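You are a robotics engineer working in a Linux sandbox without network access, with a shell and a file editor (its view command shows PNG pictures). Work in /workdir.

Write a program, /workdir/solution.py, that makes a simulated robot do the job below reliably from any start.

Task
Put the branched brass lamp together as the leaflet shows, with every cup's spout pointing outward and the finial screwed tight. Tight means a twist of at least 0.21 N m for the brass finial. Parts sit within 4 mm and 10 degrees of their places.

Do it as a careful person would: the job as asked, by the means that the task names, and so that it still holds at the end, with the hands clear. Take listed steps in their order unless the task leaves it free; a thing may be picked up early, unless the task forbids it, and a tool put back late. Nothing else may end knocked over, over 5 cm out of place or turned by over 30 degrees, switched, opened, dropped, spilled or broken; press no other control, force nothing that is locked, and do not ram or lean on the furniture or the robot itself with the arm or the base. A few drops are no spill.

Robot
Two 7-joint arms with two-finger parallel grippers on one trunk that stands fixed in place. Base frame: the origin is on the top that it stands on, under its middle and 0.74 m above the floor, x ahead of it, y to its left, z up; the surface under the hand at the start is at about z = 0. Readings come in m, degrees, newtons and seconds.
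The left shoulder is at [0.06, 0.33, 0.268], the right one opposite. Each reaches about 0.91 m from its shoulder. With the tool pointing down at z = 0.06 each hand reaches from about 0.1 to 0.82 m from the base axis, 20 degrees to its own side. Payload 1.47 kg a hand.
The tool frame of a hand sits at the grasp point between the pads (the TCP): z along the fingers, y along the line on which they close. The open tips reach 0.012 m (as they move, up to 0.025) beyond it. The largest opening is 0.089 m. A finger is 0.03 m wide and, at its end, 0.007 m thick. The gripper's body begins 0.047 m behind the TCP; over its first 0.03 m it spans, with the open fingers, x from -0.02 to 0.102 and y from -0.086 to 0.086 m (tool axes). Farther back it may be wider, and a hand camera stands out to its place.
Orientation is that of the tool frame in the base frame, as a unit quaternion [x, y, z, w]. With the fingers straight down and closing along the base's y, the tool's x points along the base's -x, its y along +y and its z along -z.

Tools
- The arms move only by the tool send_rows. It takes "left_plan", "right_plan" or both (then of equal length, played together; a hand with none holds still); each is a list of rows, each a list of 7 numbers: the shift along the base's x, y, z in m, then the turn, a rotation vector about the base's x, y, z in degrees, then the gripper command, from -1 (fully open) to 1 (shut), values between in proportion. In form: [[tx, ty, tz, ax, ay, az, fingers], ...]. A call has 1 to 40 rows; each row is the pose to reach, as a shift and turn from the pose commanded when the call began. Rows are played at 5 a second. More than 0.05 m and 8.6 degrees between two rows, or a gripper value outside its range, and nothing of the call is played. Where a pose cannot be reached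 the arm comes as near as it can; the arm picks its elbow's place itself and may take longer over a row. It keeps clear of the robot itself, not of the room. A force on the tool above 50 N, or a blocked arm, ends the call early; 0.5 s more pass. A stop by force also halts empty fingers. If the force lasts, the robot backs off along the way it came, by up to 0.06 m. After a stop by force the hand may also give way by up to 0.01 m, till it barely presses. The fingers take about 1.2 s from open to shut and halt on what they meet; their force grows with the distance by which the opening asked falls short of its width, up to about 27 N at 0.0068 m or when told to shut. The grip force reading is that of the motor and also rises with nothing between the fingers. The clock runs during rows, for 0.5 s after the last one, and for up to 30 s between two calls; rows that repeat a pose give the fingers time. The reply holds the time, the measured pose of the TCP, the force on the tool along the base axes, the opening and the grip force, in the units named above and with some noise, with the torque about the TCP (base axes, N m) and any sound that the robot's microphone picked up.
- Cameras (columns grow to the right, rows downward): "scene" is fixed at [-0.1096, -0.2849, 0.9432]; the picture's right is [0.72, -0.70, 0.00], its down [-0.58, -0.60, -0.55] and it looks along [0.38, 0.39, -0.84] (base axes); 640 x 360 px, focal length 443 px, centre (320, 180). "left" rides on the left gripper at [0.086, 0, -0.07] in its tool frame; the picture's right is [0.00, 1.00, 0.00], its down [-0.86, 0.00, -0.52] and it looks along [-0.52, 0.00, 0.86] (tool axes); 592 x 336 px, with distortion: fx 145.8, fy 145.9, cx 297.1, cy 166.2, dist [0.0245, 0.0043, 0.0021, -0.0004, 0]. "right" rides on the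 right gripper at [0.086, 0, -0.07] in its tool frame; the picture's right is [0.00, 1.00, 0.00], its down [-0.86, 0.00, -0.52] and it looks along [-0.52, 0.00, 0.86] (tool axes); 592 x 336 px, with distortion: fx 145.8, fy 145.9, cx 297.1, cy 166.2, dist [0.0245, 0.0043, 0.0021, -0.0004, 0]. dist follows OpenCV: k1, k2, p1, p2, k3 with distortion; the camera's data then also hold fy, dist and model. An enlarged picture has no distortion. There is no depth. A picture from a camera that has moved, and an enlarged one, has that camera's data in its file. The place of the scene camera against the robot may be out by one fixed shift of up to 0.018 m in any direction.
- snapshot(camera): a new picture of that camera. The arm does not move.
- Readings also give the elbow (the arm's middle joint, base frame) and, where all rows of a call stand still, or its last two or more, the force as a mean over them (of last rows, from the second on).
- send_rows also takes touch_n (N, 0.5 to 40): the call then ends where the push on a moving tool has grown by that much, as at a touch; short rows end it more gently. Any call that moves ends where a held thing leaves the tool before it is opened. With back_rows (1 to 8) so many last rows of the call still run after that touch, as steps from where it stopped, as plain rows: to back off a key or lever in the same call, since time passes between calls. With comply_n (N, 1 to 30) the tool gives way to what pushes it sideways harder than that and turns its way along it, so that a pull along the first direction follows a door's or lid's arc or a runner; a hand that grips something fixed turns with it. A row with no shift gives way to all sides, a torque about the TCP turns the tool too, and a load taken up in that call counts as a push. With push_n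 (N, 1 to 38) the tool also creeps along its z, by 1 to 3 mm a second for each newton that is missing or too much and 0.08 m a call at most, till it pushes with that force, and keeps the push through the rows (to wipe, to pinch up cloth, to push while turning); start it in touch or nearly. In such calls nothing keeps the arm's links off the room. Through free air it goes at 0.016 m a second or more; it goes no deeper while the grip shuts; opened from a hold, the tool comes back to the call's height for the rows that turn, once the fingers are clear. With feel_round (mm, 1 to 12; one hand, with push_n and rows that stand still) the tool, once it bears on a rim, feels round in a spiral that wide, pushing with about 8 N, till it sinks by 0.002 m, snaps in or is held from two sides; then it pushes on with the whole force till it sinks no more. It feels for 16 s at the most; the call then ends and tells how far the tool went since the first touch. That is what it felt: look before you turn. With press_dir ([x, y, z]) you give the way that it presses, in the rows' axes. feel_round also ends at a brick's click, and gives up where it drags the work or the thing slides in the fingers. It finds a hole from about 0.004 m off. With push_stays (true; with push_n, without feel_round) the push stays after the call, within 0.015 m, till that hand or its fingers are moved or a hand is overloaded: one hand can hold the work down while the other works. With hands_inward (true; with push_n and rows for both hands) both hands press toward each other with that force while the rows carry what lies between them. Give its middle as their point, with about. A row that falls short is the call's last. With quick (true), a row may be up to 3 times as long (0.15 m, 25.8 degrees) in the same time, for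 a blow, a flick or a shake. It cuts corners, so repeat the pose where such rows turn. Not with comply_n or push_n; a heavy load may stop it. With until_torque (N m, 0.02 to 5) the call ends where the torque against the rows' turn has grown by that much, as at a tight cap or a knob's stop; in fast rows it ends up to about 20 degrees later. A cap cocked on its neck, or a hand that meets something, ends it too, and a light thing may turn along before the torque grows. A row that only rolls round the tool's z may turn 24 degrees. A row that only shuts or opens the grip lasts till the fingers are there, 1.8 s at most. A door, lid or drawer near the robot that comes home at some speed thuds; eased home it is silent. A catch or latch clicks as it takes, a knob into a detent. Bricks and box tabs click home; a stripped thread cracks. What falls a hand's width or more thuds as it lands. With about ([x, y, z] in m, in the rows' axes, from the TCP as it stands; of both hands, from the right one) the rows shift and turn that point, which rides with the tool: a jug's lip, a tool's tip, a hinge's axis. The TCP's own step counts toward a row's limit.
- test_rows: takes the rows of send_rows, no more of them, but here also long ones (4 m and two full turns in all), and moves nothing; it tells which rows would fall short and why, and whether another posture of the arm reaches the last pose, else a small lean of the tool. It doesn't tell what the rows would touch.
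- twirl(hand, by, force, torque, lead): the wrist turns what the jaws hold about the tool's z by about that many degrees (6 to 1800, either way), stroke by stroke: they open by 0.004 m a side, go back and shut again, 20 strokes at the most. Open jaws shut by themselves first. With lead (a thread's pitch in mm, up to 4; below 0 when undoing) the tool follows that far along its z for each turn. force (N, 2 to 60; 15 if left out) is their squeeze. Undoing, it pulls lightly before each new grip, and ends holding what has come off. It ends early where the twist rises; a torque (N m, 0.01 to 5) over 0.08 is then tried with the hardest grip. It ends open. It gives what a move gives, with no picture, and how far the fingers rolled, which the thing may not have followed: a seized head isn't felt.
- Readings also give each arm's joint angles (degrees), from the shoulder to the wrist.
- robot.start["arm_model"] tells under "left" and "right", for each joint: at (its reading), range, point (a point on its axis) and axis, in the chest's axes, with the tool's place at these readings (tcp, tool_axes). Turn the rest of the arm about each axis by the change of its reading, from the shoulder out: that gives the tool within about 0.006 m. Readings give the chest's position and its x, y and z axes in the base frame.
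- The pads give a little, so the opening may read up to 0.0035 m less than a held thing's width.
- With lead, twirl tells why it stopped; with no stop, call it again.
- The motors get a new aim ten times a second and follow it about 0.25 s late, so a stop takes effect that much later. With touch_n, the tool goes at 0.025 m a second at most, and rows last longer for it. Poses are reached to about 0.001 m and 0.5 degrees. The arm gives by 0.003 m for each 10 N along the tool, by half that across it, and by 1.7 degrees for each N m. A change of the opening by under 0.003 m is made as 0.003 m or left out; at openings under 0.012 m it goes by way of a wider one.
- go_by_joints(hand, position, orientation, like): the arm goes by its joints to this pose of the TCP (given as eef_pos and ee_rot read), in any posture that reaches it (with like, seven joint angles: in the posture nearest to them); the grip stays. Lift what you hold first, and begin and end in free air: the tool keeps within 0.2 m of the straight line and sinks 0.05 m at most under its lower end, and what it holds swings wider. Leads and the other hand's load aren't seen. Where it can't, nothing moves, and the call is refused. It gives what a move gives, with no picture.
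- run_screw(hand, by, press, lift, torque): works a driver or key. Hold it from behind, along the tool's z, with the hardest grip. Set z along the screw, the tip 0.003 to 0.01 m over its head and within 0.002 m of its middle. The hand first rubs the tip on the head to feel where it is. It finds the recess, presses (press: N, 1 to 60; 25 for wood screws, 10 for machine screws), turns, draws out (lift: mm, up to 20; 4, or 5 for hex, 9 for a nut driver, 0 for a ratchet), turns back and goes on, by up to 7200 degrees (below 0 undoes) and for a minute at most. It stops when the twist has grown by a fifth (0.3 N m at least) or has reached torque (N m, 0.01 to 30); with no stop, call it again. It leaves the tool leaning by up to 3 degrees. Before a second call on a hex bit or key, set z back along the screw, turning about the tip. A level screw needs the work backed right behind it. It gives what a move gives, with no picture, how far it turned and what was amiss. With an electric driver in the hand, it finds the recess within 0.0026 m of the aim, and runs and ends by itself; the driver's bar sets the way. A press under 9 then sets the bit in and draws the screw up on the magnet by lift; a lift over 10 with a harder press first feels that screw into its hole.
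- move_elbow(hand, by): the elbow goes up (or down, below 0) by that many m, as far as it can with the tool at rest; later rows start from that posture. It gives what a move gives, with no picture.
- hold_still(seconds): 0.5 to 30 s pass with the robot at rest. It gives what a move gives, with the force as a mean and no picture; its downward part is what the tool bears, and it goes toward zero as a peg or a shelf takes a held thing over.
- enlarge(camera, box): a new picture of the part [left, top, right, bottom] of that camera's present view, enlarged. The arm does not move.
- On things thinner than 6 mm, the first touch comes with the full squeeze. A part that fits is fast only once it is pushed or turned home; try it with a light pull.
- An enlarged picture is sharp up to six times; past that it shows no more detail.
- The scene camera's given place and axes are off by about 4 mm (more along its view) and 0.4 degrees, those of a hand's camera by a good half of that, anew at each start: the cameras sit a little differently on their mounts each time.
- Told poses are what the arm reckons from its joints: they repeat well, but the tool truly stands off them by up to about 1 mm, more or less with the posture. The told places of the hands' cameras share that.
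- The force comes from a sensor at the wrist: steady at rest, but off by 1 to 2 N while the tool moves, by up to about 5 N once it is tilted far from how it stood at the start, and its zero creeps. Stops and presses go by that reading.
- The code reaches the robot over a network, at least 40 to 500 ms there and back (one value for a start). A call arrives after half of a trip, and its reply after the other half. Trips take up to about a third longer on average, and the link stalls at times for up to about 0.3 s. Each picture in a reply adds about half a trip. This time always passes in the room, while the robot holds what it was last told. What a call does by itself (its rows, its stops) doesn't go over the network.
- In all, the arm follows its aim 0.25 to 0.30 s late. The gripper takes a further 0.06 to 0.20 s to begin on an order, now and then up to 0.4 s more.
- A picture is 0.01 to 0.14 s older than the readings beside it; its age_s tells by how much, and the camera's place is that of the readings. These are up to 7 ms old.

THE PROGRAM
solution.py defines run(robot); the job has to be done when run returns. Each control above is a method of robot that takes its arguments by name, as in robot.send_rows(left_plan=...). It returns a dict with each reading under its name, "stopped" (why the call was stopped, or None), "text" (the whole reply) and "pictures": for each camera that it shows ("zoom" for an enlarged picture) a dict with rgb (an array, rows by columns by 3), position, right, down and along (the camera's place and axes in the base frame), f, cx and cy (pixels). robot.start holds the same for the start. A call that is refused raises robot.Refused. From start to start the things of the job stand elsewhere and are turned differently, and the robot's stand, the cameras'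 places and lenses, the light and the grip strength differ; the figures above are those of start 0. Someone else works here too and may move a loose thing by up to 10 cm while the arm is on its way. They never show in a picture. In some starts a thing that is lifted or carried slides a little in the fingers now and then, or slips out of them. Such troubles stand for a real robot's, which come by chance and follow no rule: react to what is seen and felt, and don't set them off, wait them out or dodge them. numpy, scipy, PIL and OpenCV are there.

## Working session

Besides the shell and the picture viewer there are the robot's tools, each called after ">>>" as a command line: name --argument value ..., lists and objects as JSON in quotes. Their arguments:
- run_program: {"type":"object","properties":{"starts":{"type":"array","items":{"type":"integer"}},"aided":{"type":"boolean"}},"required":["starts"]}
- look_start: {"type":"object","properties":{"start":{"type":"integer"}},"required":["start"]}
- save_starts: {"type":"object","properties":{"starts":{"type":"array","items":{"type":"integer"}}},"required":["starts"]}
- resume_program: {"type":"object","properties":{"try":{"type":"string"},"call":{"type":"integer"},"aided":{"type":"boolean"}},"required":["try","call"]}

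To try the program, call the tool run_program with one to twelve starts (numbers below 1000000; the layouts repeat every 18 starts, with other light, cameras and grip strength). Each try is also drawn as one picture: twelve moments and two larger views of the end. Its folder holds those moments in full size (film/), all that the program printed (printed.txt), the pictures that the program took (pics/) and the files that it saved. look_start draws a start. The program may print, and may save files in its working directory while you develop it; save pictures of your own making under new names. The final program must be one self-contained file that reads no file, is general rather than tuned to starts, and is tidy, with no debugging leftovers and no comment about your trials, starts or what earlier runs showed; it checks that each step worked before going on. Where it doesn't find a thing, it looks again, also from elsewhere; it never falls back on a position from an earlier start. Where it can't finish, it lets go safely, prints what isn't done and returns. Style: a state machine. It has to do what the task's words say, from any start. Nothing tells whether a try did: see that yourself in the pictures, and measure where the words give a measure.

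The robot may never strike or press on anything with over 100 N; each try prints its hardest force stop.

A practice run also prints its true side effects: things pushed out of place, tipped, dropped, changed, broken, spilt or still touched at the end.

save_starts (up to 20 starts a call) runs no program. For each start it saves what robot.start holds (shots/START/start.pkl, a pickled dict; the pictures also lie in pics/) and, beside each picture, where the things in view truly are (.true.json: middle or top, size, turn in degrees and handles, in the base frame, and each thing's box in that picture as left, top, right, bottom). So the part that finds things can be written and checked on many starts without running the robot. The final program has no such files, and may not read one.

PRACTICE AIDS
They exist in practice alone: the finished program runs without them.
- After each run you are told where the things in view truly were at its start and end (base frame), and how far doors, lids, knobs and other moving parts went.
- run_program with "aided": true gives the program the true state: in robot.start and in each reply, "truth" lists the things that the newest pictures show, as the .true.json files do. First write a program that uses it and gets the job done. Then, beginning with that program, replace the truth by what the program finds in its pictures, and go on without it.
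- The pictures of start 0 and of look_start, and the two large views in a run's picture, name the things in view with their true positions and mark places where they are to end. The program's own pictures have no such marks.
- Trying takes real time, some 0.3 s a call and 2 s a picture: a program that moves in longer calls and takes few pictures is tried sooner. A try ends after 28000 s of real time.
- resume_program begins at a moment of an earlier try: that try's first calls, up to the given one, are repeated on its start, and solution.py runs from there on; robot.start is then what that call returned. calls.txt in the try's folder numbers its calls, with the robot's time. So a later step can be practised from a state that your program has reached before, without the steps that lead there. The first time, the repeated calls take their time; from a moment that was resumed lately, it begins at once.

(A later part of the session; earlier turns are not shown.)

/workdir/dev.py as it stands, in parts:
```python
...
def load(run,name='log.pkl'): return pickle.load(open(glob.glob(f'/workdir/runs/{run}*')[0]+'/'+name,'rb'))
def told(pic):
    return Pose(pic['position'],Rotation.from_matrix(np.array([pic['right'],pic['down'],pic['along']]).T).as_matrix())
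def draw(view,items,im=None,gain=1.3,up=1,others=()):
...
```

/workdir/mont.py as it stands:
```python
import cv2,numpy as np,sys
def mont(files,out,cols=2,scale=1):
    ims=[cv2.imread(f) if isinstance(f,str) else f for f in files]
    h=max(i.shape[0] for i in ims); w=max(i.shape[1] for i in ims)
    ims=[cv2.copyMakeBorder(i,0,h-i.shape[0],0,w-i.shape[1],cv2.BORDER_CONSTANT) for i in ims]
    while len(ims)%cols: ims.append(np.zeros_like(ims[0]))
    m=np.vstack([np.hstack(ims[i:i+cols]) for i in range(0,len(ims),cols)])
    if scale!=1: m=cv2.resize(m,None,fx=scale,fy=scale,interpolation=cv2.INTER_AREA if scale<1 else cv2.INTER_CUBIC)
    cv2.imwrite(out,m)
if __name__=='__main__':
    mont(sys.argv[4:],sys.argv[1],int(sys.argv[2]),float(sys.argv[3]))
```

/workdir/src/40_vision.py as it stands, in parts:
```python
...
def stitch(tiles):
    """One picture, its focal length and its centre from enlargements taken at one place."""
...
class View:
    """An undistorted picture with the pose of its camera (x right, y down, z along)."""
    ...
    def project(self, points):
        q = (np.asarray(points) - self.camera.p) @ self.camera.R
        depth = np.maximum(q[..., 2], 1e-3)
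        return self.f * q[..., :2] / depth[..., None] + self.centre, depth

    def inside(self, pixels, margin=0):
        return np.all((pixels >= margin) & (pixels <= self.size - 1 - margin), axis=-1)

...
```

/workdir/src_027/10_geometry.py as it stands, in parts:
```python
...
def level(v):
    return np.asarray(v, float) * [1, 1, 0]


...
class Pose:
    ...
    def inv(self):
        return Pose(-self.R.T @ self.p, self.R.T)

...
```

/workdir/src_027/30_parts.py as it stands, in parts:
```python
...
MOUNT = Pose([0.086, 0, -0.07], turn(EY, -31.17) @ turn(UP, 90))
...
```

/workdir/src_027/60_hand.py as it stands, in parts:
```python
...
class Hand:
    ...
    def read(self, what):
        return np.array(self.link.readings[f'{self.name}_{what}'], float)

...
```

>>> run_program --starts '[79,80,81,82,83,84,103,104,123,124,143,144]'

```text
start 79: the program ran to its end; ended at 1259 s after 907 calls; force stops 0; side effects: none; picture: runs/028_start79/film.png
truly, at the start (base frame, m): brass lamp foot middle [0.357, 0.094, 0.118], turned -85.0 degrees; thick brass stem middle [0.435, 0.27, 0.029], turned -90.0 degrees; brass hub middle [0.438, 0.365, 0.014], turned -90.0 degrees; slim brass stem middle [0.438, 0.455, 0.034], turned -90.0 degrees; wide brass ring middle [0.33, 0.262, 0.011], turned -90.0 degrees; brass oil dish middle [0.398, -0.114, 0.016], turned -81.0 degrees; small brass bead middle [0.431, -0.216, 0.012], turned -81.0 degrees; lamp arm middle [0.267, -0.284, 0.034], turned -81.0 degrees; oil cup middle [0.246, -0.185, 0.02], turned 9.0 degrees; lamp arm middle [0.316, -0.276, 0.034], turned -81.0 degrees; oil cup middle [0.234, -0.113, 0.02], turned 9.0 degrees; lamp arm middle [0.52, -0.22, 0.009], turned -100.0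 degrees; oil cup middle [0.306, -0.139, 0.02], turned 9.0 degrees; lamp arm middle [0.267, 0.471, 0.035], turned -93.0 degrees; oil cup middle [0.26, 0.335, 0.02], turned 0.0 degrees; lamp arm middle [0.176, 0.451, 0.018], turned -131.0 degrees
truly, at the end (base frame, m): brass lamp foot middle [0.357, 0.094, 0.118], turned -85.0 degrees; thick brass stem middle [0.356, 0.094, 0.065], turned -144.0 degrees; brass hub middle [0.356, 0.094, 0.1], turned -150.0 degrees; slim brass stem middle [0.356, 0.094, 0.14], turned -96.0 degrees; wide brass ring middle [0.357, 0.094, 0.177], turned -151.0 degrees; brass oil dish middle [0.357, 0.095, 0.196], turned -111.0 degrees; small brass bead middle [0.357, 0.095, 0.216], turned -97.0 degrees; lamp arm middle [0.41, 0.063, 0.116], turned -30.0 degrees; oil cup middle [0.355, 0.198, 0.139], turned 90.0 degrees; lamp arm middle [0.357, 0.032, 0.116], turned -90.0 degrees; oil cup middle [0.357, -0.01, 0.139], turned -91.0 degrees; lamp arm middle [0.356, 0.156, 0.116], turned 90.0 degrees; oil cup middle [0.266, 0.145, 0.139], turned 149.0 degrees; lamp arm middle [0.302, 0.063, 0.116], turned -150.0 degrees; oil cup middle [0.266, 0.042, 0.139], turned -151.0 degrees; lamp arm middle [0.302, 0.125, 0.116], turned 150.0 degrees
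The lamp is put together and its finial is tight.

start 80: the program ran to its end; ended at 1293 s after 839 calls; force stops 0; side effects: none; picture: runs/028_start80/film.png
truly, at the start (base frame, m): brass lamp foot middle [0.362, 0.072, 0.118], turned -85.0 degrees; thick brass stem middle [0.435, 0.27, 0.029], turned -90.0 degrees; brass hub middle [0.438, 0.365, 0.014], turned -90.0 degrees; slim brass stem middle [0.438, 0.455, 0.034], turned -90.0 degrees; wide brass ring middle [0.33, 0.262, 0.011], turned -90.0 degrees; brass oil dish middle [0.426, -0.144, 0.016], turned -87.0 degrees; small brass bead middle [0.447, -0.248, 0.012], turned -87.0 degrees; lamp arm middle [0.258, -0.357, 0.021], turned 117.0 degrees; oil cup middle [0.267, -0.197, 0.02], turned 3.0 degrees; lamp arm middle [0.327, -0.304, 0.025], turned 105.0 degrees; oil cup middle [0.263, -0.124, 0.02], turned 3.0 degrees; lamp arm middle [0.54, -0.334, 0.018], turned -34.0 degrees; oil cup middle [0.332, -0.159, 0.02], turned 3.0 degrees; lamp arm middle [0.28, 0.477, 0.018], turned 68.0 degrees; oil cup middle [0.26, 0.335, 0.02], turned 0.0 degrees; lamp arm middle [0.505, 0.452, 0.018], turned 107.0 degrees
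truly, at the end (base frame, m): brass lamp foot middle [0.362, 0.072, 0.118], turned -85.0 degrees; thick brass stem middle [0.363, 0.072, 0.065], turned -1.0 degrees; brass hub middle [0.362, 0.073, 0.1], turned -179.0 degrees; slim brass stem middle [0.362, 0.073, 0.14], turned -80.0 degrees; wide brass ring middle [0.363, 0.072, 0.177], turned -137.0 degrees; brass oil dish middle [0.363, 0.073, 0.196], turned -66.0 degrees; small brass bead middle [0.362, 0.073, 0.216], turned -73.0 degrees; lamp arm middle [0.392, 0.127, 0.116], turned 61.0 degrees; oil cup middle [0.258, 0.071, 0.139], turned -178.0 degrees; lamp arm middle [0.33, 0.126, 0.116], turned 121.0 degrees; oil cup middle [0.415, -0.016, 0.139], turned -57.0 degrees; lamp arm middle [0.332, 0.018, 0.116], turned -119.0 degrees; oil cup middle [0.309, 0.162, 0.139], turned 120.0 degrees; lamp arm middle [0.394, 0.019, 0.116], turned -59.0 degrees; oil cup middle [0.312, -0.018, 0.139], turned -120.0 degrees; lamp arm middle [0.425, 0.074, 0.116], turned 1.0 degrees
The lamp is put together and its finial is tight.

start 81: the program ran to its end; ended at 1340 s after 1021 calls; force stops 0; side effects: none; picture: runs/028_start81/film.png
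truly, at the start (base frame, m): brass lamp foot middle [0.327, 0.071, 0.118], turned -74.0 degrees; thick brass stem middle [0.435, 0.241, 0.029], turned -93.0 degrees; brass hub middle [0.443, 0.336, 0.014], turned -93.0 degrees; slim brass stem middle [0.448, 0.426, 0.034], turned -93.0 degrees; wide brass ring middle [0.329, 0.239, 0.011], turned -93.0 degrees; brass oil dish middle [0.426, -0.143, 0.016], turned -90.0 degrees; small brass bead middle [0.442, -0.248, 0.012], turned -90.0 degrees; lamp arm middle [0.205, -0.246, 0.018], turned -95.0 degrees; oil cup middle [0.265, -0.188, 0.02], turned 0.0 degrees; lamp arm middle [0.291, -0.361, 0.028], turned -167.0 degrees; oil cup middle [0.265, -0.115, 0.02], turned 0.0 degrees; lamp arm middle [0.4, -0.415, 0.018], turned 13.0 degrees; oil cup middle [0.332, -0.153, 0.02], turned 0.0 degrees; lamp arm middle [0.274, 0.417, 0.034], turned 87.0 degrees; oil cup middle [0.264, 0.316, 0.02], turned -3.0 degrees; lamp arm middle [0.2, 0.475, 0.019], turned 161.0 degrees
truly, at the end (base frame, m): brass lamp foot middle [0.327, 0.071, 0.118], turned -74.0 degrees; thick brass stem middle [0.327, 0.071, 0.065], turned -19.0 degrees; brass hub middle [0.327, 0.072, 0.1], turned 30.0 degrees; slim brass stem middle [0.328, 0.072, 0.14], turned -108.0 degrees; wide brass ring middle [0.328, 0.071, 0.177], turned -157.0 degrees; brass oil dish middle [0.328, 0.071, 0.196], turned -126.0 degrees; small brass bead middle [0.328, 0.071, 0.216], turned -90.0 degrees; lamp arm middle [0.381, 0.04, 0.116], turned -30.0 degrees; oil cup middle [0.238, 0.124, 0.139], turned 148.0 degrees; lamp arm middle [0.273, 0.041, 0.116], turned -150.0 degrees; oil cup middle [0.417, 0.123, 0.139], turned 31.0 degrees; lamp arm middle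 [0.273, 0.103, 0.116], turned 150.0 degrees; oil cup middle [0.328, 0.175, 0.139], turned 89.0 degrees; lamp arm middle [0.381, 0.103, 0.116], turned 30.0 degrees; oil cup middle [0.237, 0.02, 0.139], turned -152.0 degrees; lamp arm middle [0.328, 0.134, 0.116], turned 90.0 degrees
pick: the finial slipped
pick: the finial slipped
The lamp is put together and its finial is tight.

start 82: the program ran to its end; ended at 1173 s after 850 calls; force stops 0; side effects: none; picture: runs/028_start82/film.png
truly, at the start (base frame, m): brass lamp foot middle [0.246, 0.139, 0.118], turned -71.0 degrees; thick brass stem middle [0.391, 0.313, 0.029], turned -87.0 degrees; brass hub middle [0.388, 0.408, 0.014], turned -87.0 degrees; slim brass stem middle [0.382, 0.498, 0.034], turned -87.0 degrees; wide brass ring middle [0.286, 0.299, 0.011], turned -87.0 degrees; brass oil dish middle [0.357, -0.061, 0.016], turned -86.0 degrees; small brass bead middle [0.38, -0.165, 0.012], turned -86.0 degrees; lamp arm middle [0.408, 0.055, 0.018], turned 89.0 degrees; oil cup middle [0.199, -0.117, 0.02], turned 4.0 degrees; lamp arm middle [0.26, -0.215, 0.034], turned -86.0 degrees; oil cup middle [0.194, -0.044, 0.02], turned 4.0 degrees; lamp arm middle [0.464, -0.146, 0.018], turned -93.0 degrees; oil cup middle [0.263, -0.078, 0.02], turned 4.0 degrees; lamp arm middle [0.147, 0.522, 0.011], turned 155.0 degrees; oil cup middle [0.212, 0.367, 0.02], turned 3.0 degrees; lamp arm middle [0.261, 0.472, 0.034], turned 93.0 degrees
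truly, at the end (base frame, m): brass lamp foot middle [0.246, 0.139, 0.118], turned -71.0 degrees; thick brass stem middle [0.246, 0.139, 0.065], turned 170.0 degrees; brass hub middle [0.245, 0.14, 0.1], turned -107.0 degrees; slim brass stem middle [0.245, 0.14, 0.14], turned -105.0 degrees; wide brass ring middle [0.246, 0.14, 0.177], turned -175.0 degrees; brass oil dish middle [0.246, 0.14, 0.196], turned -127.0 degrees; small brass bead middle [0.246, 0.14, 0.216], turned -71.0 degrees; lamp arm middle [0.306, 0.154, 0.116], turned 13.0 degrees; oil cup middle [0.174, 0.216, 0.139], turned 132.0 degrees; lamp arm middle [0.227, 0.08, 0.116], turned -107.0 degrees; oil cup middle [0.346, 0.163, 0.139], turned 12.0 degrees; lamp arm middle [0.184, 0.126, 0.116], turned -167.0 degrees; oil cup middle [0.215, 0.041, 0.139], turned -107.0 degrees; lamp arm middle [0.203, 0.185, 0.116], turned 133.0 degrees; oil cup middle [0.144, 0.117, 0.139], turned -168.0 degrees; lamp arm middle [0.288, 0.094, 0.116], turned -47.0 degrees
The lamp is put together and its finial is tight.

start 83: the program ran to its end; ended at 1376 s after 944 calls; force stops 0; side effects: none; picture: runs/028_start83/film.png
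truly, at the start (base frame, m): brass lamp foot middle [0.361, 0.054, 0.118], turned -54.0 degrees; thick brass stem middle [0.422, 0.244, 0.029], turned -93.0 degrees; brass hub middle [0.43, 0.339, 0.014], turned -93.0 degrees; slim brass stem middle [0.434, 0.429, 0.034], turned -93.0 degrees; wide brass ring middle [0.316, 0.242, 0.011], turned -93.0 degrees; brass oil dish middle [0.415, -0.134, 0.016], turned -86.0 degrees; small brass bead middle [0.438, -0.237, 0.012], turned -86.0 degrees; lamp arm middle [0.282, -0.366, 0.018], turned 1.0 degrees; oil cup middle [0.256, -0.189, 0.02], turned 4.0 degrees; lamp arm middle [0.436, -0.363, 0.022], turned -164.0 degrees; oil cup middle [0.252, -0.116, 0.02], turned 4.0 degrees; lamp arm middle [0.279, -0.286, 0.016], turned 168.0 degrees; oil cup middle [0.321, -0.15, 0.02], turned 4.0 degrees; lamp arm middle [0.181, 0.448, 0.019], turned 169.0 degrees; oil cup middle [0.25, 0.318, 0.02], turned -3.0 degrees; lamp arm middle [0.377, 0.532, 0.018], turned -132.0 degrees
truly, at the end (base frame, m): brass lamp foot middle [0.361, 0.054, 0.118], turned -54.0 degrees; thick brass stem middle [0.362, 0.054, 0.065], turned -18.0 degrees; brass hub middle [0.361, 0.054, 0.1], turned -74.0 degrees; slim brass stem middle [0.362, 0.054, 0.14], turned -92.0 degrees; wide brass ring middle [0.361, 0.054, 0.177], turned -141.0 degrees; brass oil dish middle [0.362, 0.055, 0.196], turned 9.0 degrees; small brass bead middle [0.361, 0.054, 0.216], turned -85.0 degrees; lamp arm middle [0.343, 0.114, 0.116], turned 106.0 degrees; oil cup middle [0.289, -0.021, 0.139], turned -134.0 degrees; lamp arm middle [0.378, -0.006, 0.116], turned -74.0 degrees; oil cup middle [0.461, 0.029, 0.139], turned -12.0 degrees; lamp arm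 middle [0.3, 0.069, 0.116], turned 166.0 degrees; oil cup middle [0.332, 0.153, 0.139], turned 106.0 degrees; lamp arm middle [0.422, 0.039, 0.116], turned -14.0 degrees; oil cup middle [0.26, 0.078, 0.139], turned 166.0 degrees; lamp arm middle [0.317, 0.009, 0.116], turned -134.0 degrees
the arm is not where it was put
The lamp is put together and its finial is tight.

start 84: the program ran to its end; ended at 1273 s after 858 calls; force stops 0; side effects: none; picture: runs/028_start84/film.png
truly, at the start (base frame, m): brass lamp foot middle [0.336, 0.062, 0.118], turned -86.0 degrees; thick brass stem middle [0.432, 0.257, 0.029], turned -88.0 degrees; brass hub middle [0.432, 0.352, 0.014], turned -88.0 degrees; slim brass stem middle [0.43, 0.442, 0.034], turned -88.0 degrees; wide brass ring middle [0.327, 0.246, 0.011], turned -88.0 degrees; brass oil dish middle [0.422, -0.15, 0.016], turned -90.0 degrees; small brass bead middle [0.438, -0.255, 0.012], turned -90.0 degrees; lamp arm middle [0.26, -0.345, 0.03], turned 75.0 degrees; oil cup middle [0.26, -0.195, 0.02], turned 0.0 degrees; lamp arm middle [0.315, -0.297, 0.034], turned -90.0 degrees; oil cup middle [0.26, -0.122, 0.02], turned 0.0 degrees; lamp arm middle [0.172, -0.272, 0.009], turned -16.0 degrees; oil cup middle [0.327, -0.16, 0.02], turned 0.0 degrees; lamp arm middle [0.293, 0.509, 0.011], turned 64.0 degrees; oil cup middle [0.255, 0.317, 0.02], turned 2.0 degrees; lamp arm middle [0.414, 0.522, 0.019], turned 122.0 degrees
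truly, at the end (base frame, m): brass lamp foot middle [0.336, 0.062, 0.118], turned -86.0 degrees; thick brass stem middle [0.336, 0.061, 0.065], turned -14.0 degrees; brass hub middle [0.337, 0.062, 0.1], turned -14.0 degrees; slim brass stem middle [0.337, 0.062, 0.14], turned -85.0 degrees; wide brass ring middle [0.337, 0.061, 0.177], turned -156.0 degrees; brass oil dish middle [0.336, 0.062, 0.196], turned -51.0 degrees; small brass bead middle [0.337, 0.062, 0.216], turned -62.0 degrees; lamp arm middle [0.38, 0.107, 0.116], turned 46.0 degrees; oil cup middle [0.265, -0.013, 0.139], turned -132.0 degrees; lamp arm middle [0.354, 0.002, 0.116], turned -74.0 degrees; oil cup middle [0.438, 0.037, 0.139], turned -13.0 degrees; lamp arm middle [0.294, 0.017, 0.116], turned -134.0 degrees; oil cup middle [0.309, 0.162, 0.139], turned 106.0 degrees; lamp arm middle [0.398, 0.047, 0.116], turned -14.0 degrees; oil cup middle [0.236, 0.087, 0.139], turned 166.0 degrees; lamp arm middle [0.276, 0.077, 0.116], turned 166.0 degrees
The lamp is put together and its finial is tight.

start 103: the program ran to its end; ended at 1347 s after 882 calls; force stops 0; side effects: none; picture: runs/028_start103/film.png
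truly, at the start (base frame, m): brass lamp foot middle [0.257, 0.038, 0.118], turned -88.0 degrees; thick brass stem middle [0.385, 0.22, 0.029], turned -90.0 degrees; brass hub middle [0.388, 0.315, 0.014], turned -90.0 degrees; slim brass stem middle [0.388, 0.405, 0.034], turned -90.0 degrees; wide brass ring middle [0.28, 0.212, 0.011], turned -90.0 degrees; brass oil dish middle [0.372, -0.2, 0.016], turned -90.0 degrees; small brass bead middle [0.388, -0.305, 0.012], turned -90.0 degrees; lamp arm middle [0.208, -0.442, 0.019], turned -41.0 degrees; oil cup middle [0.21, -0.245, 0.02], turned 0.0 degrees; lamp arm middle [0.304, -0.102, 0.018], turned -165.0 degrees; oil cup middle [0.21, -0.172, 0.02], turned 0.0 degrees; lamp arm middle [0.282, -0.393, 0.027], turned -90.0 degrees; oil cup middle [0.277, -0.21, 0.02], turned 0.0 degrees; lamp arm middle [0.34, 0.156, 0.018], turned -165.0 degrees; oil cup middle [0.21, 0.285, 0.02], turned 0.0 degrees; lamp arm middle [0.253, 0.394, 0.025], turned -107.0 degrees
truly, at the end (base frame, m): brass lamp foot middle [0.257, 0.038, 0.118], turned -88.0 degrees; thick brass stem middle [0.257, 0.037, 0.065], turned -15.0 degrees; brass hub middle [0.257, 0.037, 0.1], turned -167.0 degrees; slim brass stem middle [0.257, 0.038, 0.14], turned -106.0 degrees; wide brass ring middle [0.258, 0.038, 0.177], turned -167.0 degrees; brass oil dish middle [0.257, 0.039, 0.196], turned -51.0 degrees; small brass bead middle [0.257, 0.038, 0.216], turned -61.0 degrees; lamp arm middle [0.214, 0.083, 0.116], turned 133.0 degrees; oil cup middle [0.156, 0.014, 0.139], turned -168.0 degrees; lamp arm middle [0.239, -0.022, 0.116], turned -107.0 degrees; oil cup middle [0.286, 0.137, 0.139], turned 73.0 degrees; lamp arm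 middle [0.318, 0.052, 0.116], turned 13.0 degrees; oil cup middle [0.186, 0.113, 0.139], turned 132.0 degrees; lamp arm middle [0.275, 0.097, 0.116], turned 73.0 degrees; oil cup middle [0.227, -0.062, 0.139], turned -106.0 degrees; lamp arm middle [0.3, -0.008, 0.116], turned -47.0 degrees
let_go: the cup sits askew
The lamp is put together and its finial is tight.

start 104: the program ran to its end; ended at 1374 s after 850 calls; force stops 0; side effects: none; picture: runs/028_start104/film.png
truly, at the start (base frame, m): brass lamp foot middle [0.269, -0.004, 0.118], turned -92.0 degrees; thick brass stem middle [0.385, 0.22, 0.029], turned -90.0 degrees; brass hub middle [0.388, 0.315, 0.014], turned -90.0 degrees; slim brass stem middle [0.388, 0.405, 0.034], turned -90.0 degrees; wide brass ring middle [0.28, 0.212, 0.011], turned -90.0 degrees; brass oil dish middle [0.366, -0.185, 0.016], turned -91.0 degrees; small brass bead middle [0.38, -0.29, 0.012], turned -91.0 degrees; lamp arm middle [0.14, -0.429, 0.009], turned -4.0 degrees; oil cup middle [0.204, -0.227, 0.02], turned -1.0 degrees; lamp arm middle [0.337, -0.439, 0.019], turned -104.0 degrees; oil cup middle [0.205, -0.154, 0.02], turned -1.0 degrees; lamp arm middle [0.457, -0.375, 0.018], turned -65.0 degrees; oil cup middle [0.271, -0.193, 0.02], turned -1.0 degrees; lamp arm middle [0.372, 0.137, 0.018], turned -7.0 degrees; oil cup middle [0.21, 0.285, 0.02], turned 0.0 degrees; lamp arm middle [0.265, 0.387, 0.034], turned 90.0 degrees
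truly, at the end (base frame, m): brass lamp foot middle [0.269, -0.004, 0.118], turned -92.0 degrees; thick brass stem middle [0.269, -0.004, 0.065], turned -135.0 degrees; brass hub middle [0.269, -0.004, 0.1], turned -89.0 degrees; slim brass stem middle [0.269, -0.004, 0.14], turned -86.0 degrees; wide brass ring middle [0.269, -0.004, 0.177], turned -158.0 degrees; brass oil dish middle [0.27, -0.004, 0.196], turned -7.0 degrees; small brass bead middle [0.269, -0.003, 0.216], turned -92.0 degrees; lamp arm middle [0.216, -0.036, 0.116], turned -149.0 degrees; oil cup middle [0.18, -0.058, 0.139], turned -149.0 degrees; lamp arm middle [0.268, 0.058, 0.116], turned 91.0 degrees; oil cup middle [0.36, -0.054, 0.139], turned -29.0 degrees; lamp arm middle [0.271, -0.066, 0.116], turned -89.0 degrees; oil cup middle [0.358, 0.05, 0.139], turned 33.0 degrees; lamp arm middle [0.323, 0.028, 0.116], turned 31.0 degrees; oil cup middle [0.178, 0.046, 0.139], turned 150.0 degrees; lamp arm middle [0.324, -0.034, 0.116], turned -29.0 degrees
The lamp is put together and its finial is tight.

start 123: the program ran to its end; ended at 1481 s after 857 calls; force stops 0; side effects: none; picture: runs/028_start123/film.png
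truly, at the start (base frame, m): brass lamp foot middle [0.324, 0.037, 0.118], turned -85.0 degrees; thick brass stem middle [0.435, 0.22, 0.029], turned -90.0 degrees; brass hub middle [0.438, 0.315, 0.014], turned -90.0 degrees; slim brass stem middle [0.438, 0.405, 0.034], turned -90.0 degrees; wide brass ring middle [0.33, 0.212, 0.011], turned -90.0 degrees; brass oil dish middle [0.421, -0.194, 0.016], turned -100.0 degrees; small brass bead middle [0.419, -0.3, 0.012], turned -100.0 degrees; lamp arm middle [0.244, -0.319, 0.024], turned 106.0 degrees; oil cup middle [0.254, -0.211, 0.02], turned -10.0 degrees; lamp arm middle [0.395, -0.425, 0.019], turned -165.0 degrees; oil cup middle [0.266, -0.139, 0.02], turned -10.0 degrees; lamp arm middle [0.49, -0.358, 0.018], turned 123.0 degrees; oil cup middle [0.326, -0.188, 0.02], turned -10.0 degrees; lamp arm middle [0.182, 0.221, 0.018], turned 74.0 degrees; oil cup middle [0.26, 0.285, 0.02], turned 0.0 degrees; lamp arm middle [0.228, 0.449, 0.014], turned -32.0 degrees
truly, at the end (base frame, m): brass lamp foot middle [0.324, 0.037, 0.118], turned -85.0 degrees; thick brass stem middle [0.324, 0.036, 0.065], turned 1.0 degrees; brass hub middle [0.324, 0.036, 0.1], turned -72.0 degrees; slim brass stem middle [0.324, 0.036, 0.14], turned -89.0 degrees; wide brass ring middle [0.324, 0.036, 0.177], turned -155.0 degrees; brass oil dish middle [0.324, 0.038, 0.196], turned -96.0 degrees; small brass bead middle [0.324, 0.038, 0.216], turned -100.0 degrees; lamp arm middle [0.305, 0.096, 0.116], turned 108.0 degrees; oil cup middle [0.222, 0.058, 0.139], turned 166.0 degrees; lamp arm middle [0.343, -0.023, 0.116], turned -72.0 degrees; oil cup middle [0.425, 0.014, 0.139], turned -11.0 degrees; lamp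 arm middle [0.263, 0.049, 0.116], turned 168.0 degrees; oil cup middle [0.292, 0.135, 0.139], turned 108.0 degrees; lamp arm middle [0.366, 0.082, 0.116], turned 48.0 degrees; oil cup middle [0.253, -0.04, 0.139], turned -136.0 degrees; lamp arm middle [0.385, 0.023, 0.116], turned -12.0 degrees
The lamp is put together and its finial is tight.

start 124: the program ran to its end; ended at 1297 s after 923 calls; force stops 0; side effects: none; picture: runs/028_start124/film.png
truly, at the start (base frame, m): brass lamp foot middle [0.354, 0.091, 0.118], turned -79.0 degrees; thick brass stem middle [0.452, 0.252, 0.029], turned -89.0 degrees; brass hub middle [0.453, 0.347, 0.014], turned -89.0 degrees; slim brass stem middle [0.451, 0.437, 0.034], turned -89.0 degrees; wide brass ring middle [0.347, 0.241, 0.011], turned -89.0 degrees; brass oil dish middle [0.422, -0.15, 0.016], turned -90.0 degrees; small brass bead middle [0.438, -0.255, 0.012], turned -90.0 degrees; lamp arm middle [0.265, -0.297, 0.034], turned -90.0 degrees; oil cup middle [0.26, -0.195, 0.02], turned 0.0 degrees; lamp arm middle [0.376, -0.421, 0.018], turned 139.0 degrees; oil cup middle [0.26, -0.122, 0.02], turned 0.0 degrees; lamp arm middle [0.187, -0.269, 0.019], turned -161.0 degrees; oil cup middle [0.327, -0.16, 0.02], turned 0.0 degrees; lamp arm middle [0.308, 0.498, 0.022], turned 14.0 degrees; oil cup middle [0.276, 0.313, 0.02], turned 1.0 degrees; lamp arm middle [0.207, 0.287, 0.018], turned -70.0 degrees
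truly, at the end (base frame, m): brass lamp foot middle [0.354, 0.091, 0.118], turned -79.0 degrees; thick brass stem middle [0.353, 0.09, 0.065], turned 3.0 degrees; brass hub middle [0.353, 0.091, 0.1], turned 17.0 degrees; slim brass stem middle [0.354, 0.09, 0.14], turned -99.0 degrees; wide brass ring middle [0.353, 0.091, 0.177], turned -165.0 degrees; brass oil dish middle [0.354, 0.09, 0.196], turned -97.0 degrees; small brass bead middle [0.354, 0.092, 0.216], turned -75.0 degrees; lamp arm middle [0.398, 0.048, 0.116], turned -43.0 degrees; oil cup middle [0.254, 0.06, 0.139], turned -161.0 degrees; lamp arm middle [0.367, 0.152, 0.116], turned 77.0 degrees; oil cup middle [0.33, -0.01, 0.139], turned -102.0 degrees; lamp arm middle [0.307, 0.133, 0.116], turned 137.0 degrees; oil cup middle [0.277, 0.162, 0.139], turned 134.0 degrees; lamp arm middle [0.293, 0.073, 0.116], turned -163.0 degrees; oil cup middle [0.376, 0.192, 0.139], turned 77.0 degrees; lamp arm middle [0.339, 0.03, 0.116], turned -103.0 degrees
pick: the right hand fell short of its goal
The lamp is put together and its finial is tight.

start 143: the program ran to its end; ended at 1414 s after 872 calls; force stops 0; side effects: none; picture: runs/028_start143/film.png
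truly, at the start (base frame, m): brass lamp foot middle [0.288, 0.013, 0.118], turned -115.0 degrees; thick brass stem middle [0.401, 0.215, 0.029], turned -90.0 degrees; brass hub middle [0.404, 0.31, 0.014], turned -90.0 degrees; slim brass stem middle [0.404, 0.4, 0.034], turned -90.0 degrees; wide brass ring middle [0.296, 0.207, 0.011], turned -90.0 degrees; brass oil dish middle [0.38, -0.171, 0.016], turned -92.0 degrees; small brass bead middle [0.393, -0.277, 0.012], turned -92.0 degrees; lamp arm middle [0.466, -0.273, 0.019], turned -25.0 degrees; oil cup middle [0.217, -0.212, 0.02], turned -2.0 degrees; oil cup middle [0.219, -0.139, 0.02], turned -2.0 degrees; lamp arm middle [0.394, -0.376, 0.017], turned 168.0 degrees; oil cup middle [0.285, -0.178, 0.02], turned -2.0 degrees; lamp arm middle [0.472, 0.356, 0.018], turned 75.0 degrees; oil cup middle [0.227, 0.28, 0.02], turned 0.0 degrees; lamp arm middle [0.354, 0.495, 0.018], turned -141.0 degrees; oil cup middle [0.226, 0.207, 0.02], turned 0.0 degrees
truly, at the end (base frame, m): brass lamp foot middle [0.288, 0.013, 0.118], turned -115.0 degrees; thick brass stem middle [0.288, 0.013, 0.065], turned -74.0 degrees; brass hub middle [0.287, 0.013, 0.1], turned 30.0 degrees; slim brass stem middle [0.288, 0.013, 0.14], turned -89.0 degrees; wide brass ring middle [0.288, 0.014, 0.177], turned -151.0 degrees; brass oil dish middle [0.288, 0.014, 0.196], turned -68.0 degrees; small brass bead middle [0.287, 0.013, 0.216], turned -62.0 degrees; lamp arm middle [0.287, 0.075, 0.116], turned 90.0 degrees; oil cup middle [0.197, -0.039, 0.139], turned -150.0 degrees; lamp arm middle [0.287, -0.05, 0.116], turned -90.0 degrees; oil cup middle [0.377, 0.065, 0.139], turned 28.0 degrees; lamp arm middle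 [0.233, 0.044, 0.116], turned 150.0 degrees; oil cup middle [0.377, -0.039, 0.139], turned -29.0 degrees; lamp arm middle [0.341, 0.044, 0.116], turned 30.0 degrees; oil cup middle [0.197, 0.065, 0.139], turned 152.0 degrees; lamp arm middle [0.341, -0.018, 0.116], turned -30.0 degrees
The lamp is put together and its finial is tight.

start 144: the program ran to its end; ended at 1954 s after 1173 calls; force stops 0; side effects: none; picture: runs/028_start144/film.png
truly, at the start (base frame, m): brass lamp foot middle [0.304, 0.119, 0.118], turned -111.0 degrees; thick brass stem middle [0.435, 0.32, 0.029], turned -90.0 degrees; brass hub middle [0.438, 0.415, 0.014], turned -90.0 degrees; slim brass stem middle [0.438, 0.505, 0.034], turned -90.0 degrees; wide brass ring middle [0.33, 0.312, 0.011], turned -90.0 degrees; brass oil dish middle [0.422, -0.1, 0.016], turned -90.0 degrees; small brass bead middle [0.438, -0.205, 0.012], turned -90.0 degrees; lamp arm middle [0.239, -0.29, 0.014], turned 158.0 degrees; oil cup middle [0.26, -0.145, 0.02], turned 0.0 degrees; lamp arm middle [0.44, -0.018, 0.018], turned 178.0 degrees; oil cup middle [0.26, -0.072, 0.02], turned 0.0 degrees; lamp arm middle [0.337, -0.279, 0.035], turned 84.0 degrees; oil cup middle [0.327, -0.11, 0.02], turned 0.0 degrees; lamp arm middle [0.458, 0.229, 0.018], turned -109.0 degrees; oil cup middle [0.26, 0.385, 0.02], turned 0.0 degrees; lamp arm middle [0.348, 0.614, 0.009], turned -39.0 degrees
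truly, at the end (base frame, m): brass lamp foot middle [0.304, 0.118, 0.118], turned -111.0 degrees; thick brass stem middle [0.303, 0.118, 0.065], turned 165.0 degrees; brass hub middle [0.304, 0.119, 0.1], turned -150.0 degrees; slim brass stem middle [0.304, 0.118, 0.14], turned -165.0 degrees; wide brass ring middle [0.304, 0.119, 0.177], turned -166.0 degrees; brass oil dish middle [0.304, 0.119, 0.196], turned -126.0 degrees; small brass bead middle [0.304, 0.119, 0.216], turned -78.0 degrees; lamp arm middle [0.249, 0.149, 0.116], turned 150.0 degrees; oil cup middle [0.213, 0.17, 0.139], turned 148.0 degrees; lamp arm middle [0.304, 0.056, 0.116], turned -90.0 degrees; oil cup middle [0.394, 0.068, 0.139], turned -28.0 degrees; lamp arm middle [0.303, 0.181, 0.116], turned 90.0 degrees; oil cup middle [0.393, 0.171, 0.139], turned 32.0 degrees; lamp arm middle [0.358, 0.088, 0.116], turned -30.0 degrees; oil cup middle [0.303, 0.222, 0.139], turned 92.0 degrees; lamp arm middle [0.25, 0.087, 0.116], turned -150.0 degrees
pick: the cup slipped
carry: the cup slipped
The lamp is put together and its finial is tight.
```

```bash
cd /workdir; ls runs/028_start81 runs/028_start81/film; ls runs/028_start81/pics | tail -3; grep -n twirl runs/028_start81/calls.txt | cut -c1-300; for s in 79 80 81 82 83 84 103 104 123 124 143 144; do echo $s $(grep -c twirl runs/028_start$s/calls.txt) "$(grep twirl runs/028_start$s/calls.txt | tail -1 | cut -c1-260)"; done
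```

```text
runs/028_start81:
calls.txt
film
film.png
pics
printed.txt
solution.py

runs/028_start81/film:
00_0s.png
01_41s.png
02_88s.png
03_155s.png
04_218s.png
05_304s.png
06_418s.png
07_580s.png
08_758s.png
09_936s.png
10_1159s.png
11_1340s.png
998_zoom.png
999_zoom.json
999_zoom.png
922:922 1158.5 s twirl
925:925 1222.8 s twirl
928:928 1270.0 s twirl
931:931 1283.3 s twirl
79 4 817 1204.3 s twirl
80 4 749 1222.8 s twirl
81 4 931 1283.3 s twirl
82 4 760 1116.4 s twirl
83 4 854 1311.1 s twirl
84 4 768 1213.1 s twirl
103 4 793 1285.1 s twirl
104 4 761 1295.3 s twirl
123 4 767 1393.6 s twirl
124 4 833 1236.1 s twirl
143 4 783 1341.9 s twirl
144 4 1083 1859.6 s twirl
```

View /workdir/runs/028_start81/film.png

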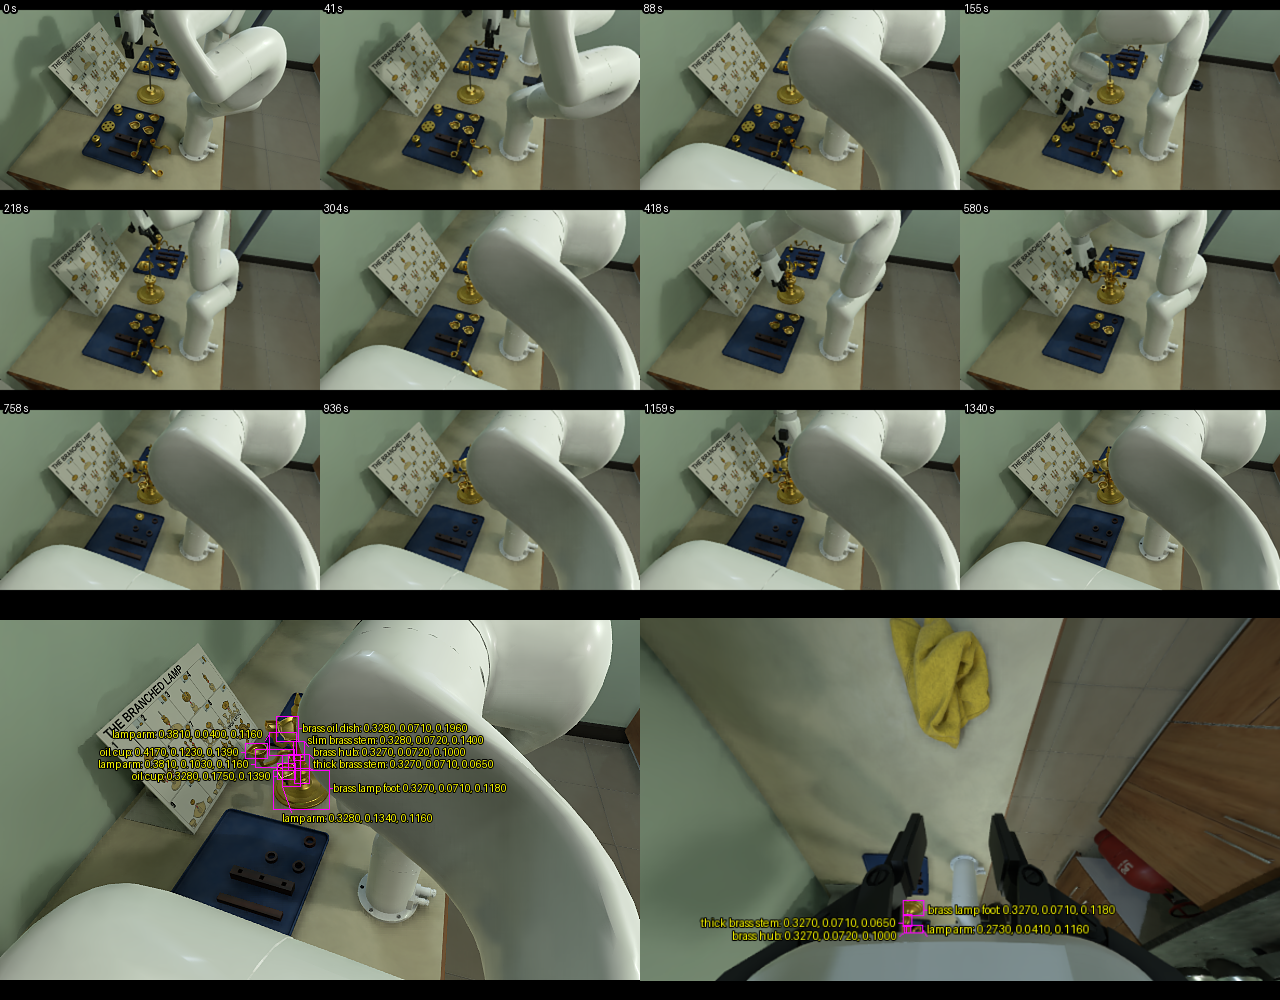

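```bash
cd /workdir; cat runs/028_start81/pics/999_zoom.json | head -40; cat > t31.py <<'EOF'
exec(open('dev.py').read())
import json,re
feet={79:(.357,.094),80:(.362,.072),81:(.327,.071),82:(.246,.139),83:(.361,.054),84:(.336,.062),103:(.257,.038),104:(.269,-.004),123:(.324,.037),124:(.354,.091),143:(.288,.013),144:(.304,.118)}
ims=[]
for s,ft in feet.items():
    fs=sorted(glob.glob(f'runs/028_start{s}/pics/*_zoom.json'),key=lambda f:int(os.path.basename(f).split('_')[0]))[-90:]
    groups={}
    for f in fs:
        j=json.load(open(f)); j['file']=f
        groups.setdefault(tuple(np.round(np.array(j['position'])/.01)),[]).append(j)
    out=[]
    for g in groups.values():
        if len(g)<4 or g[0]['position'][2]<.42: continue
        for j in g: j['rgb']=cv2.imread(j['file'][:-4]+'png')[:,:,::-1]
        rgb,f,c=stitch(g); cam=told(g[0])
        v=View(rgb,f,c,cam*MOUNT.inv(),MOUNT,.08)
        mid=np.array([*ft,.15]); d=np.linalg.norm(level(cam.p-mid))
        P=np.array([mid+[.13*np.cos(a),.13*np.sin(a),0] for a in np.arange(12)*np.pi/6]+[mid+[0,0,.14]])
        out.append((v.inside(v.project(P)[0]).mean()-abs(d-.13),v,P))
    _,v,P=max(out,key=lambda o:o[0]); px=v.project(P)[0]; c=(px.min(0)+px.max(0))/2; r=(px.max(0)-px.min(0)).max()/2+8
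    k=200/r; im=cv2.warpAffine(np.clip(v.rgb[:,:,::-1]*1.25,0,255).astype(np.uint8),np.c_[k*np.eye(2),200-k*c],(400,400))
    cv2.putText(im,str(s),(5,22),0,.8,(0,0,255),2); ims.append(im)
cv2.imwrite('m0.png',np.vstack([np.hstack(ims[i:i+4]) for i in range(0,12,4)]))
EOF
python3 t31.py
```

```text
{"position": [0.4989, -0.4986, 0.4509], "right": [0.002, -1.0, 0.0012], "down": [-0.857, -0.0011, 0.5152], "along": [-0.5152, -0.0021, -0.857], "f": 594.4, "cx": 608.2, "cy": 657.9, "age_s": 0.02}
```

View /workdir/m0.png

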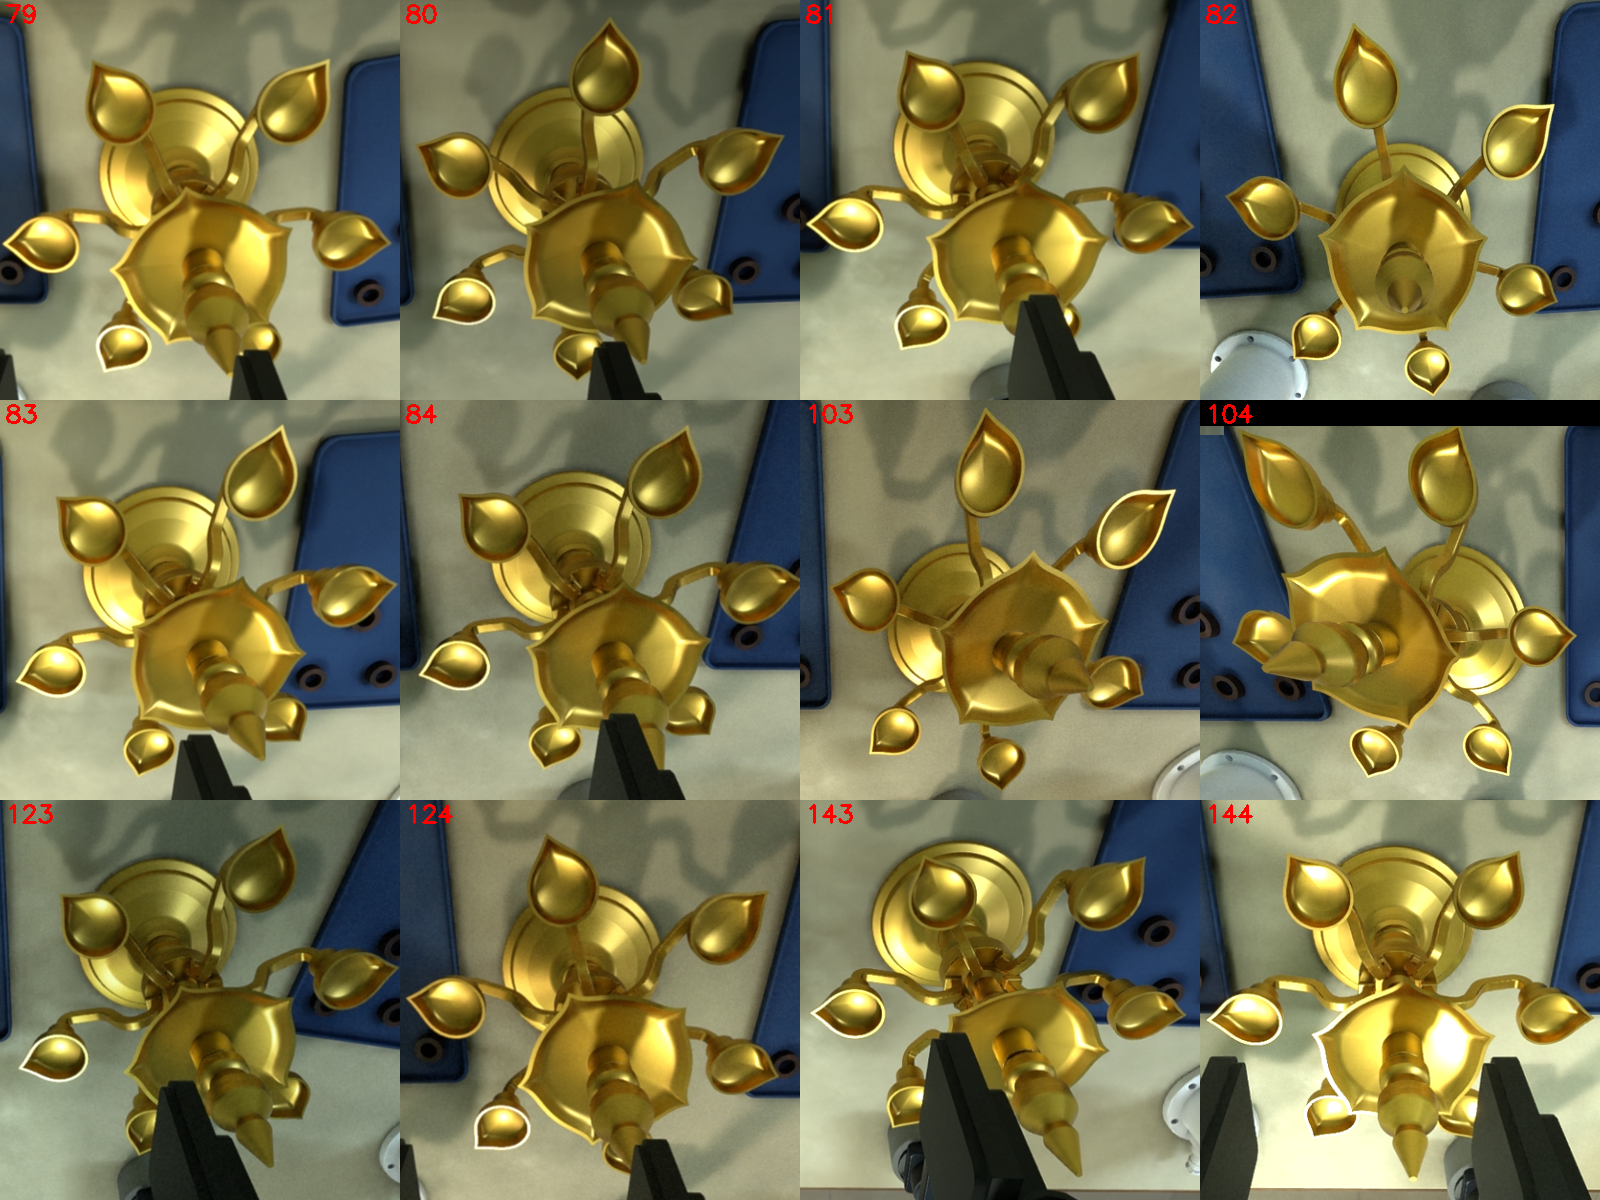

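```bash
cd /workdir; md5sum solution.py final_027.py runs/028_start144/solution.py; grep -c 'TRACE\|pickle\|truth' solution.py
```

```text
91588b0701cb26abce66e483773b7b0a  solution.py
91588b0701cb26abce66e483773b7b0a  final_027.py
91588b0701cb26abce66e483773b7b0a  runs/028_start144/solution.py
0
```

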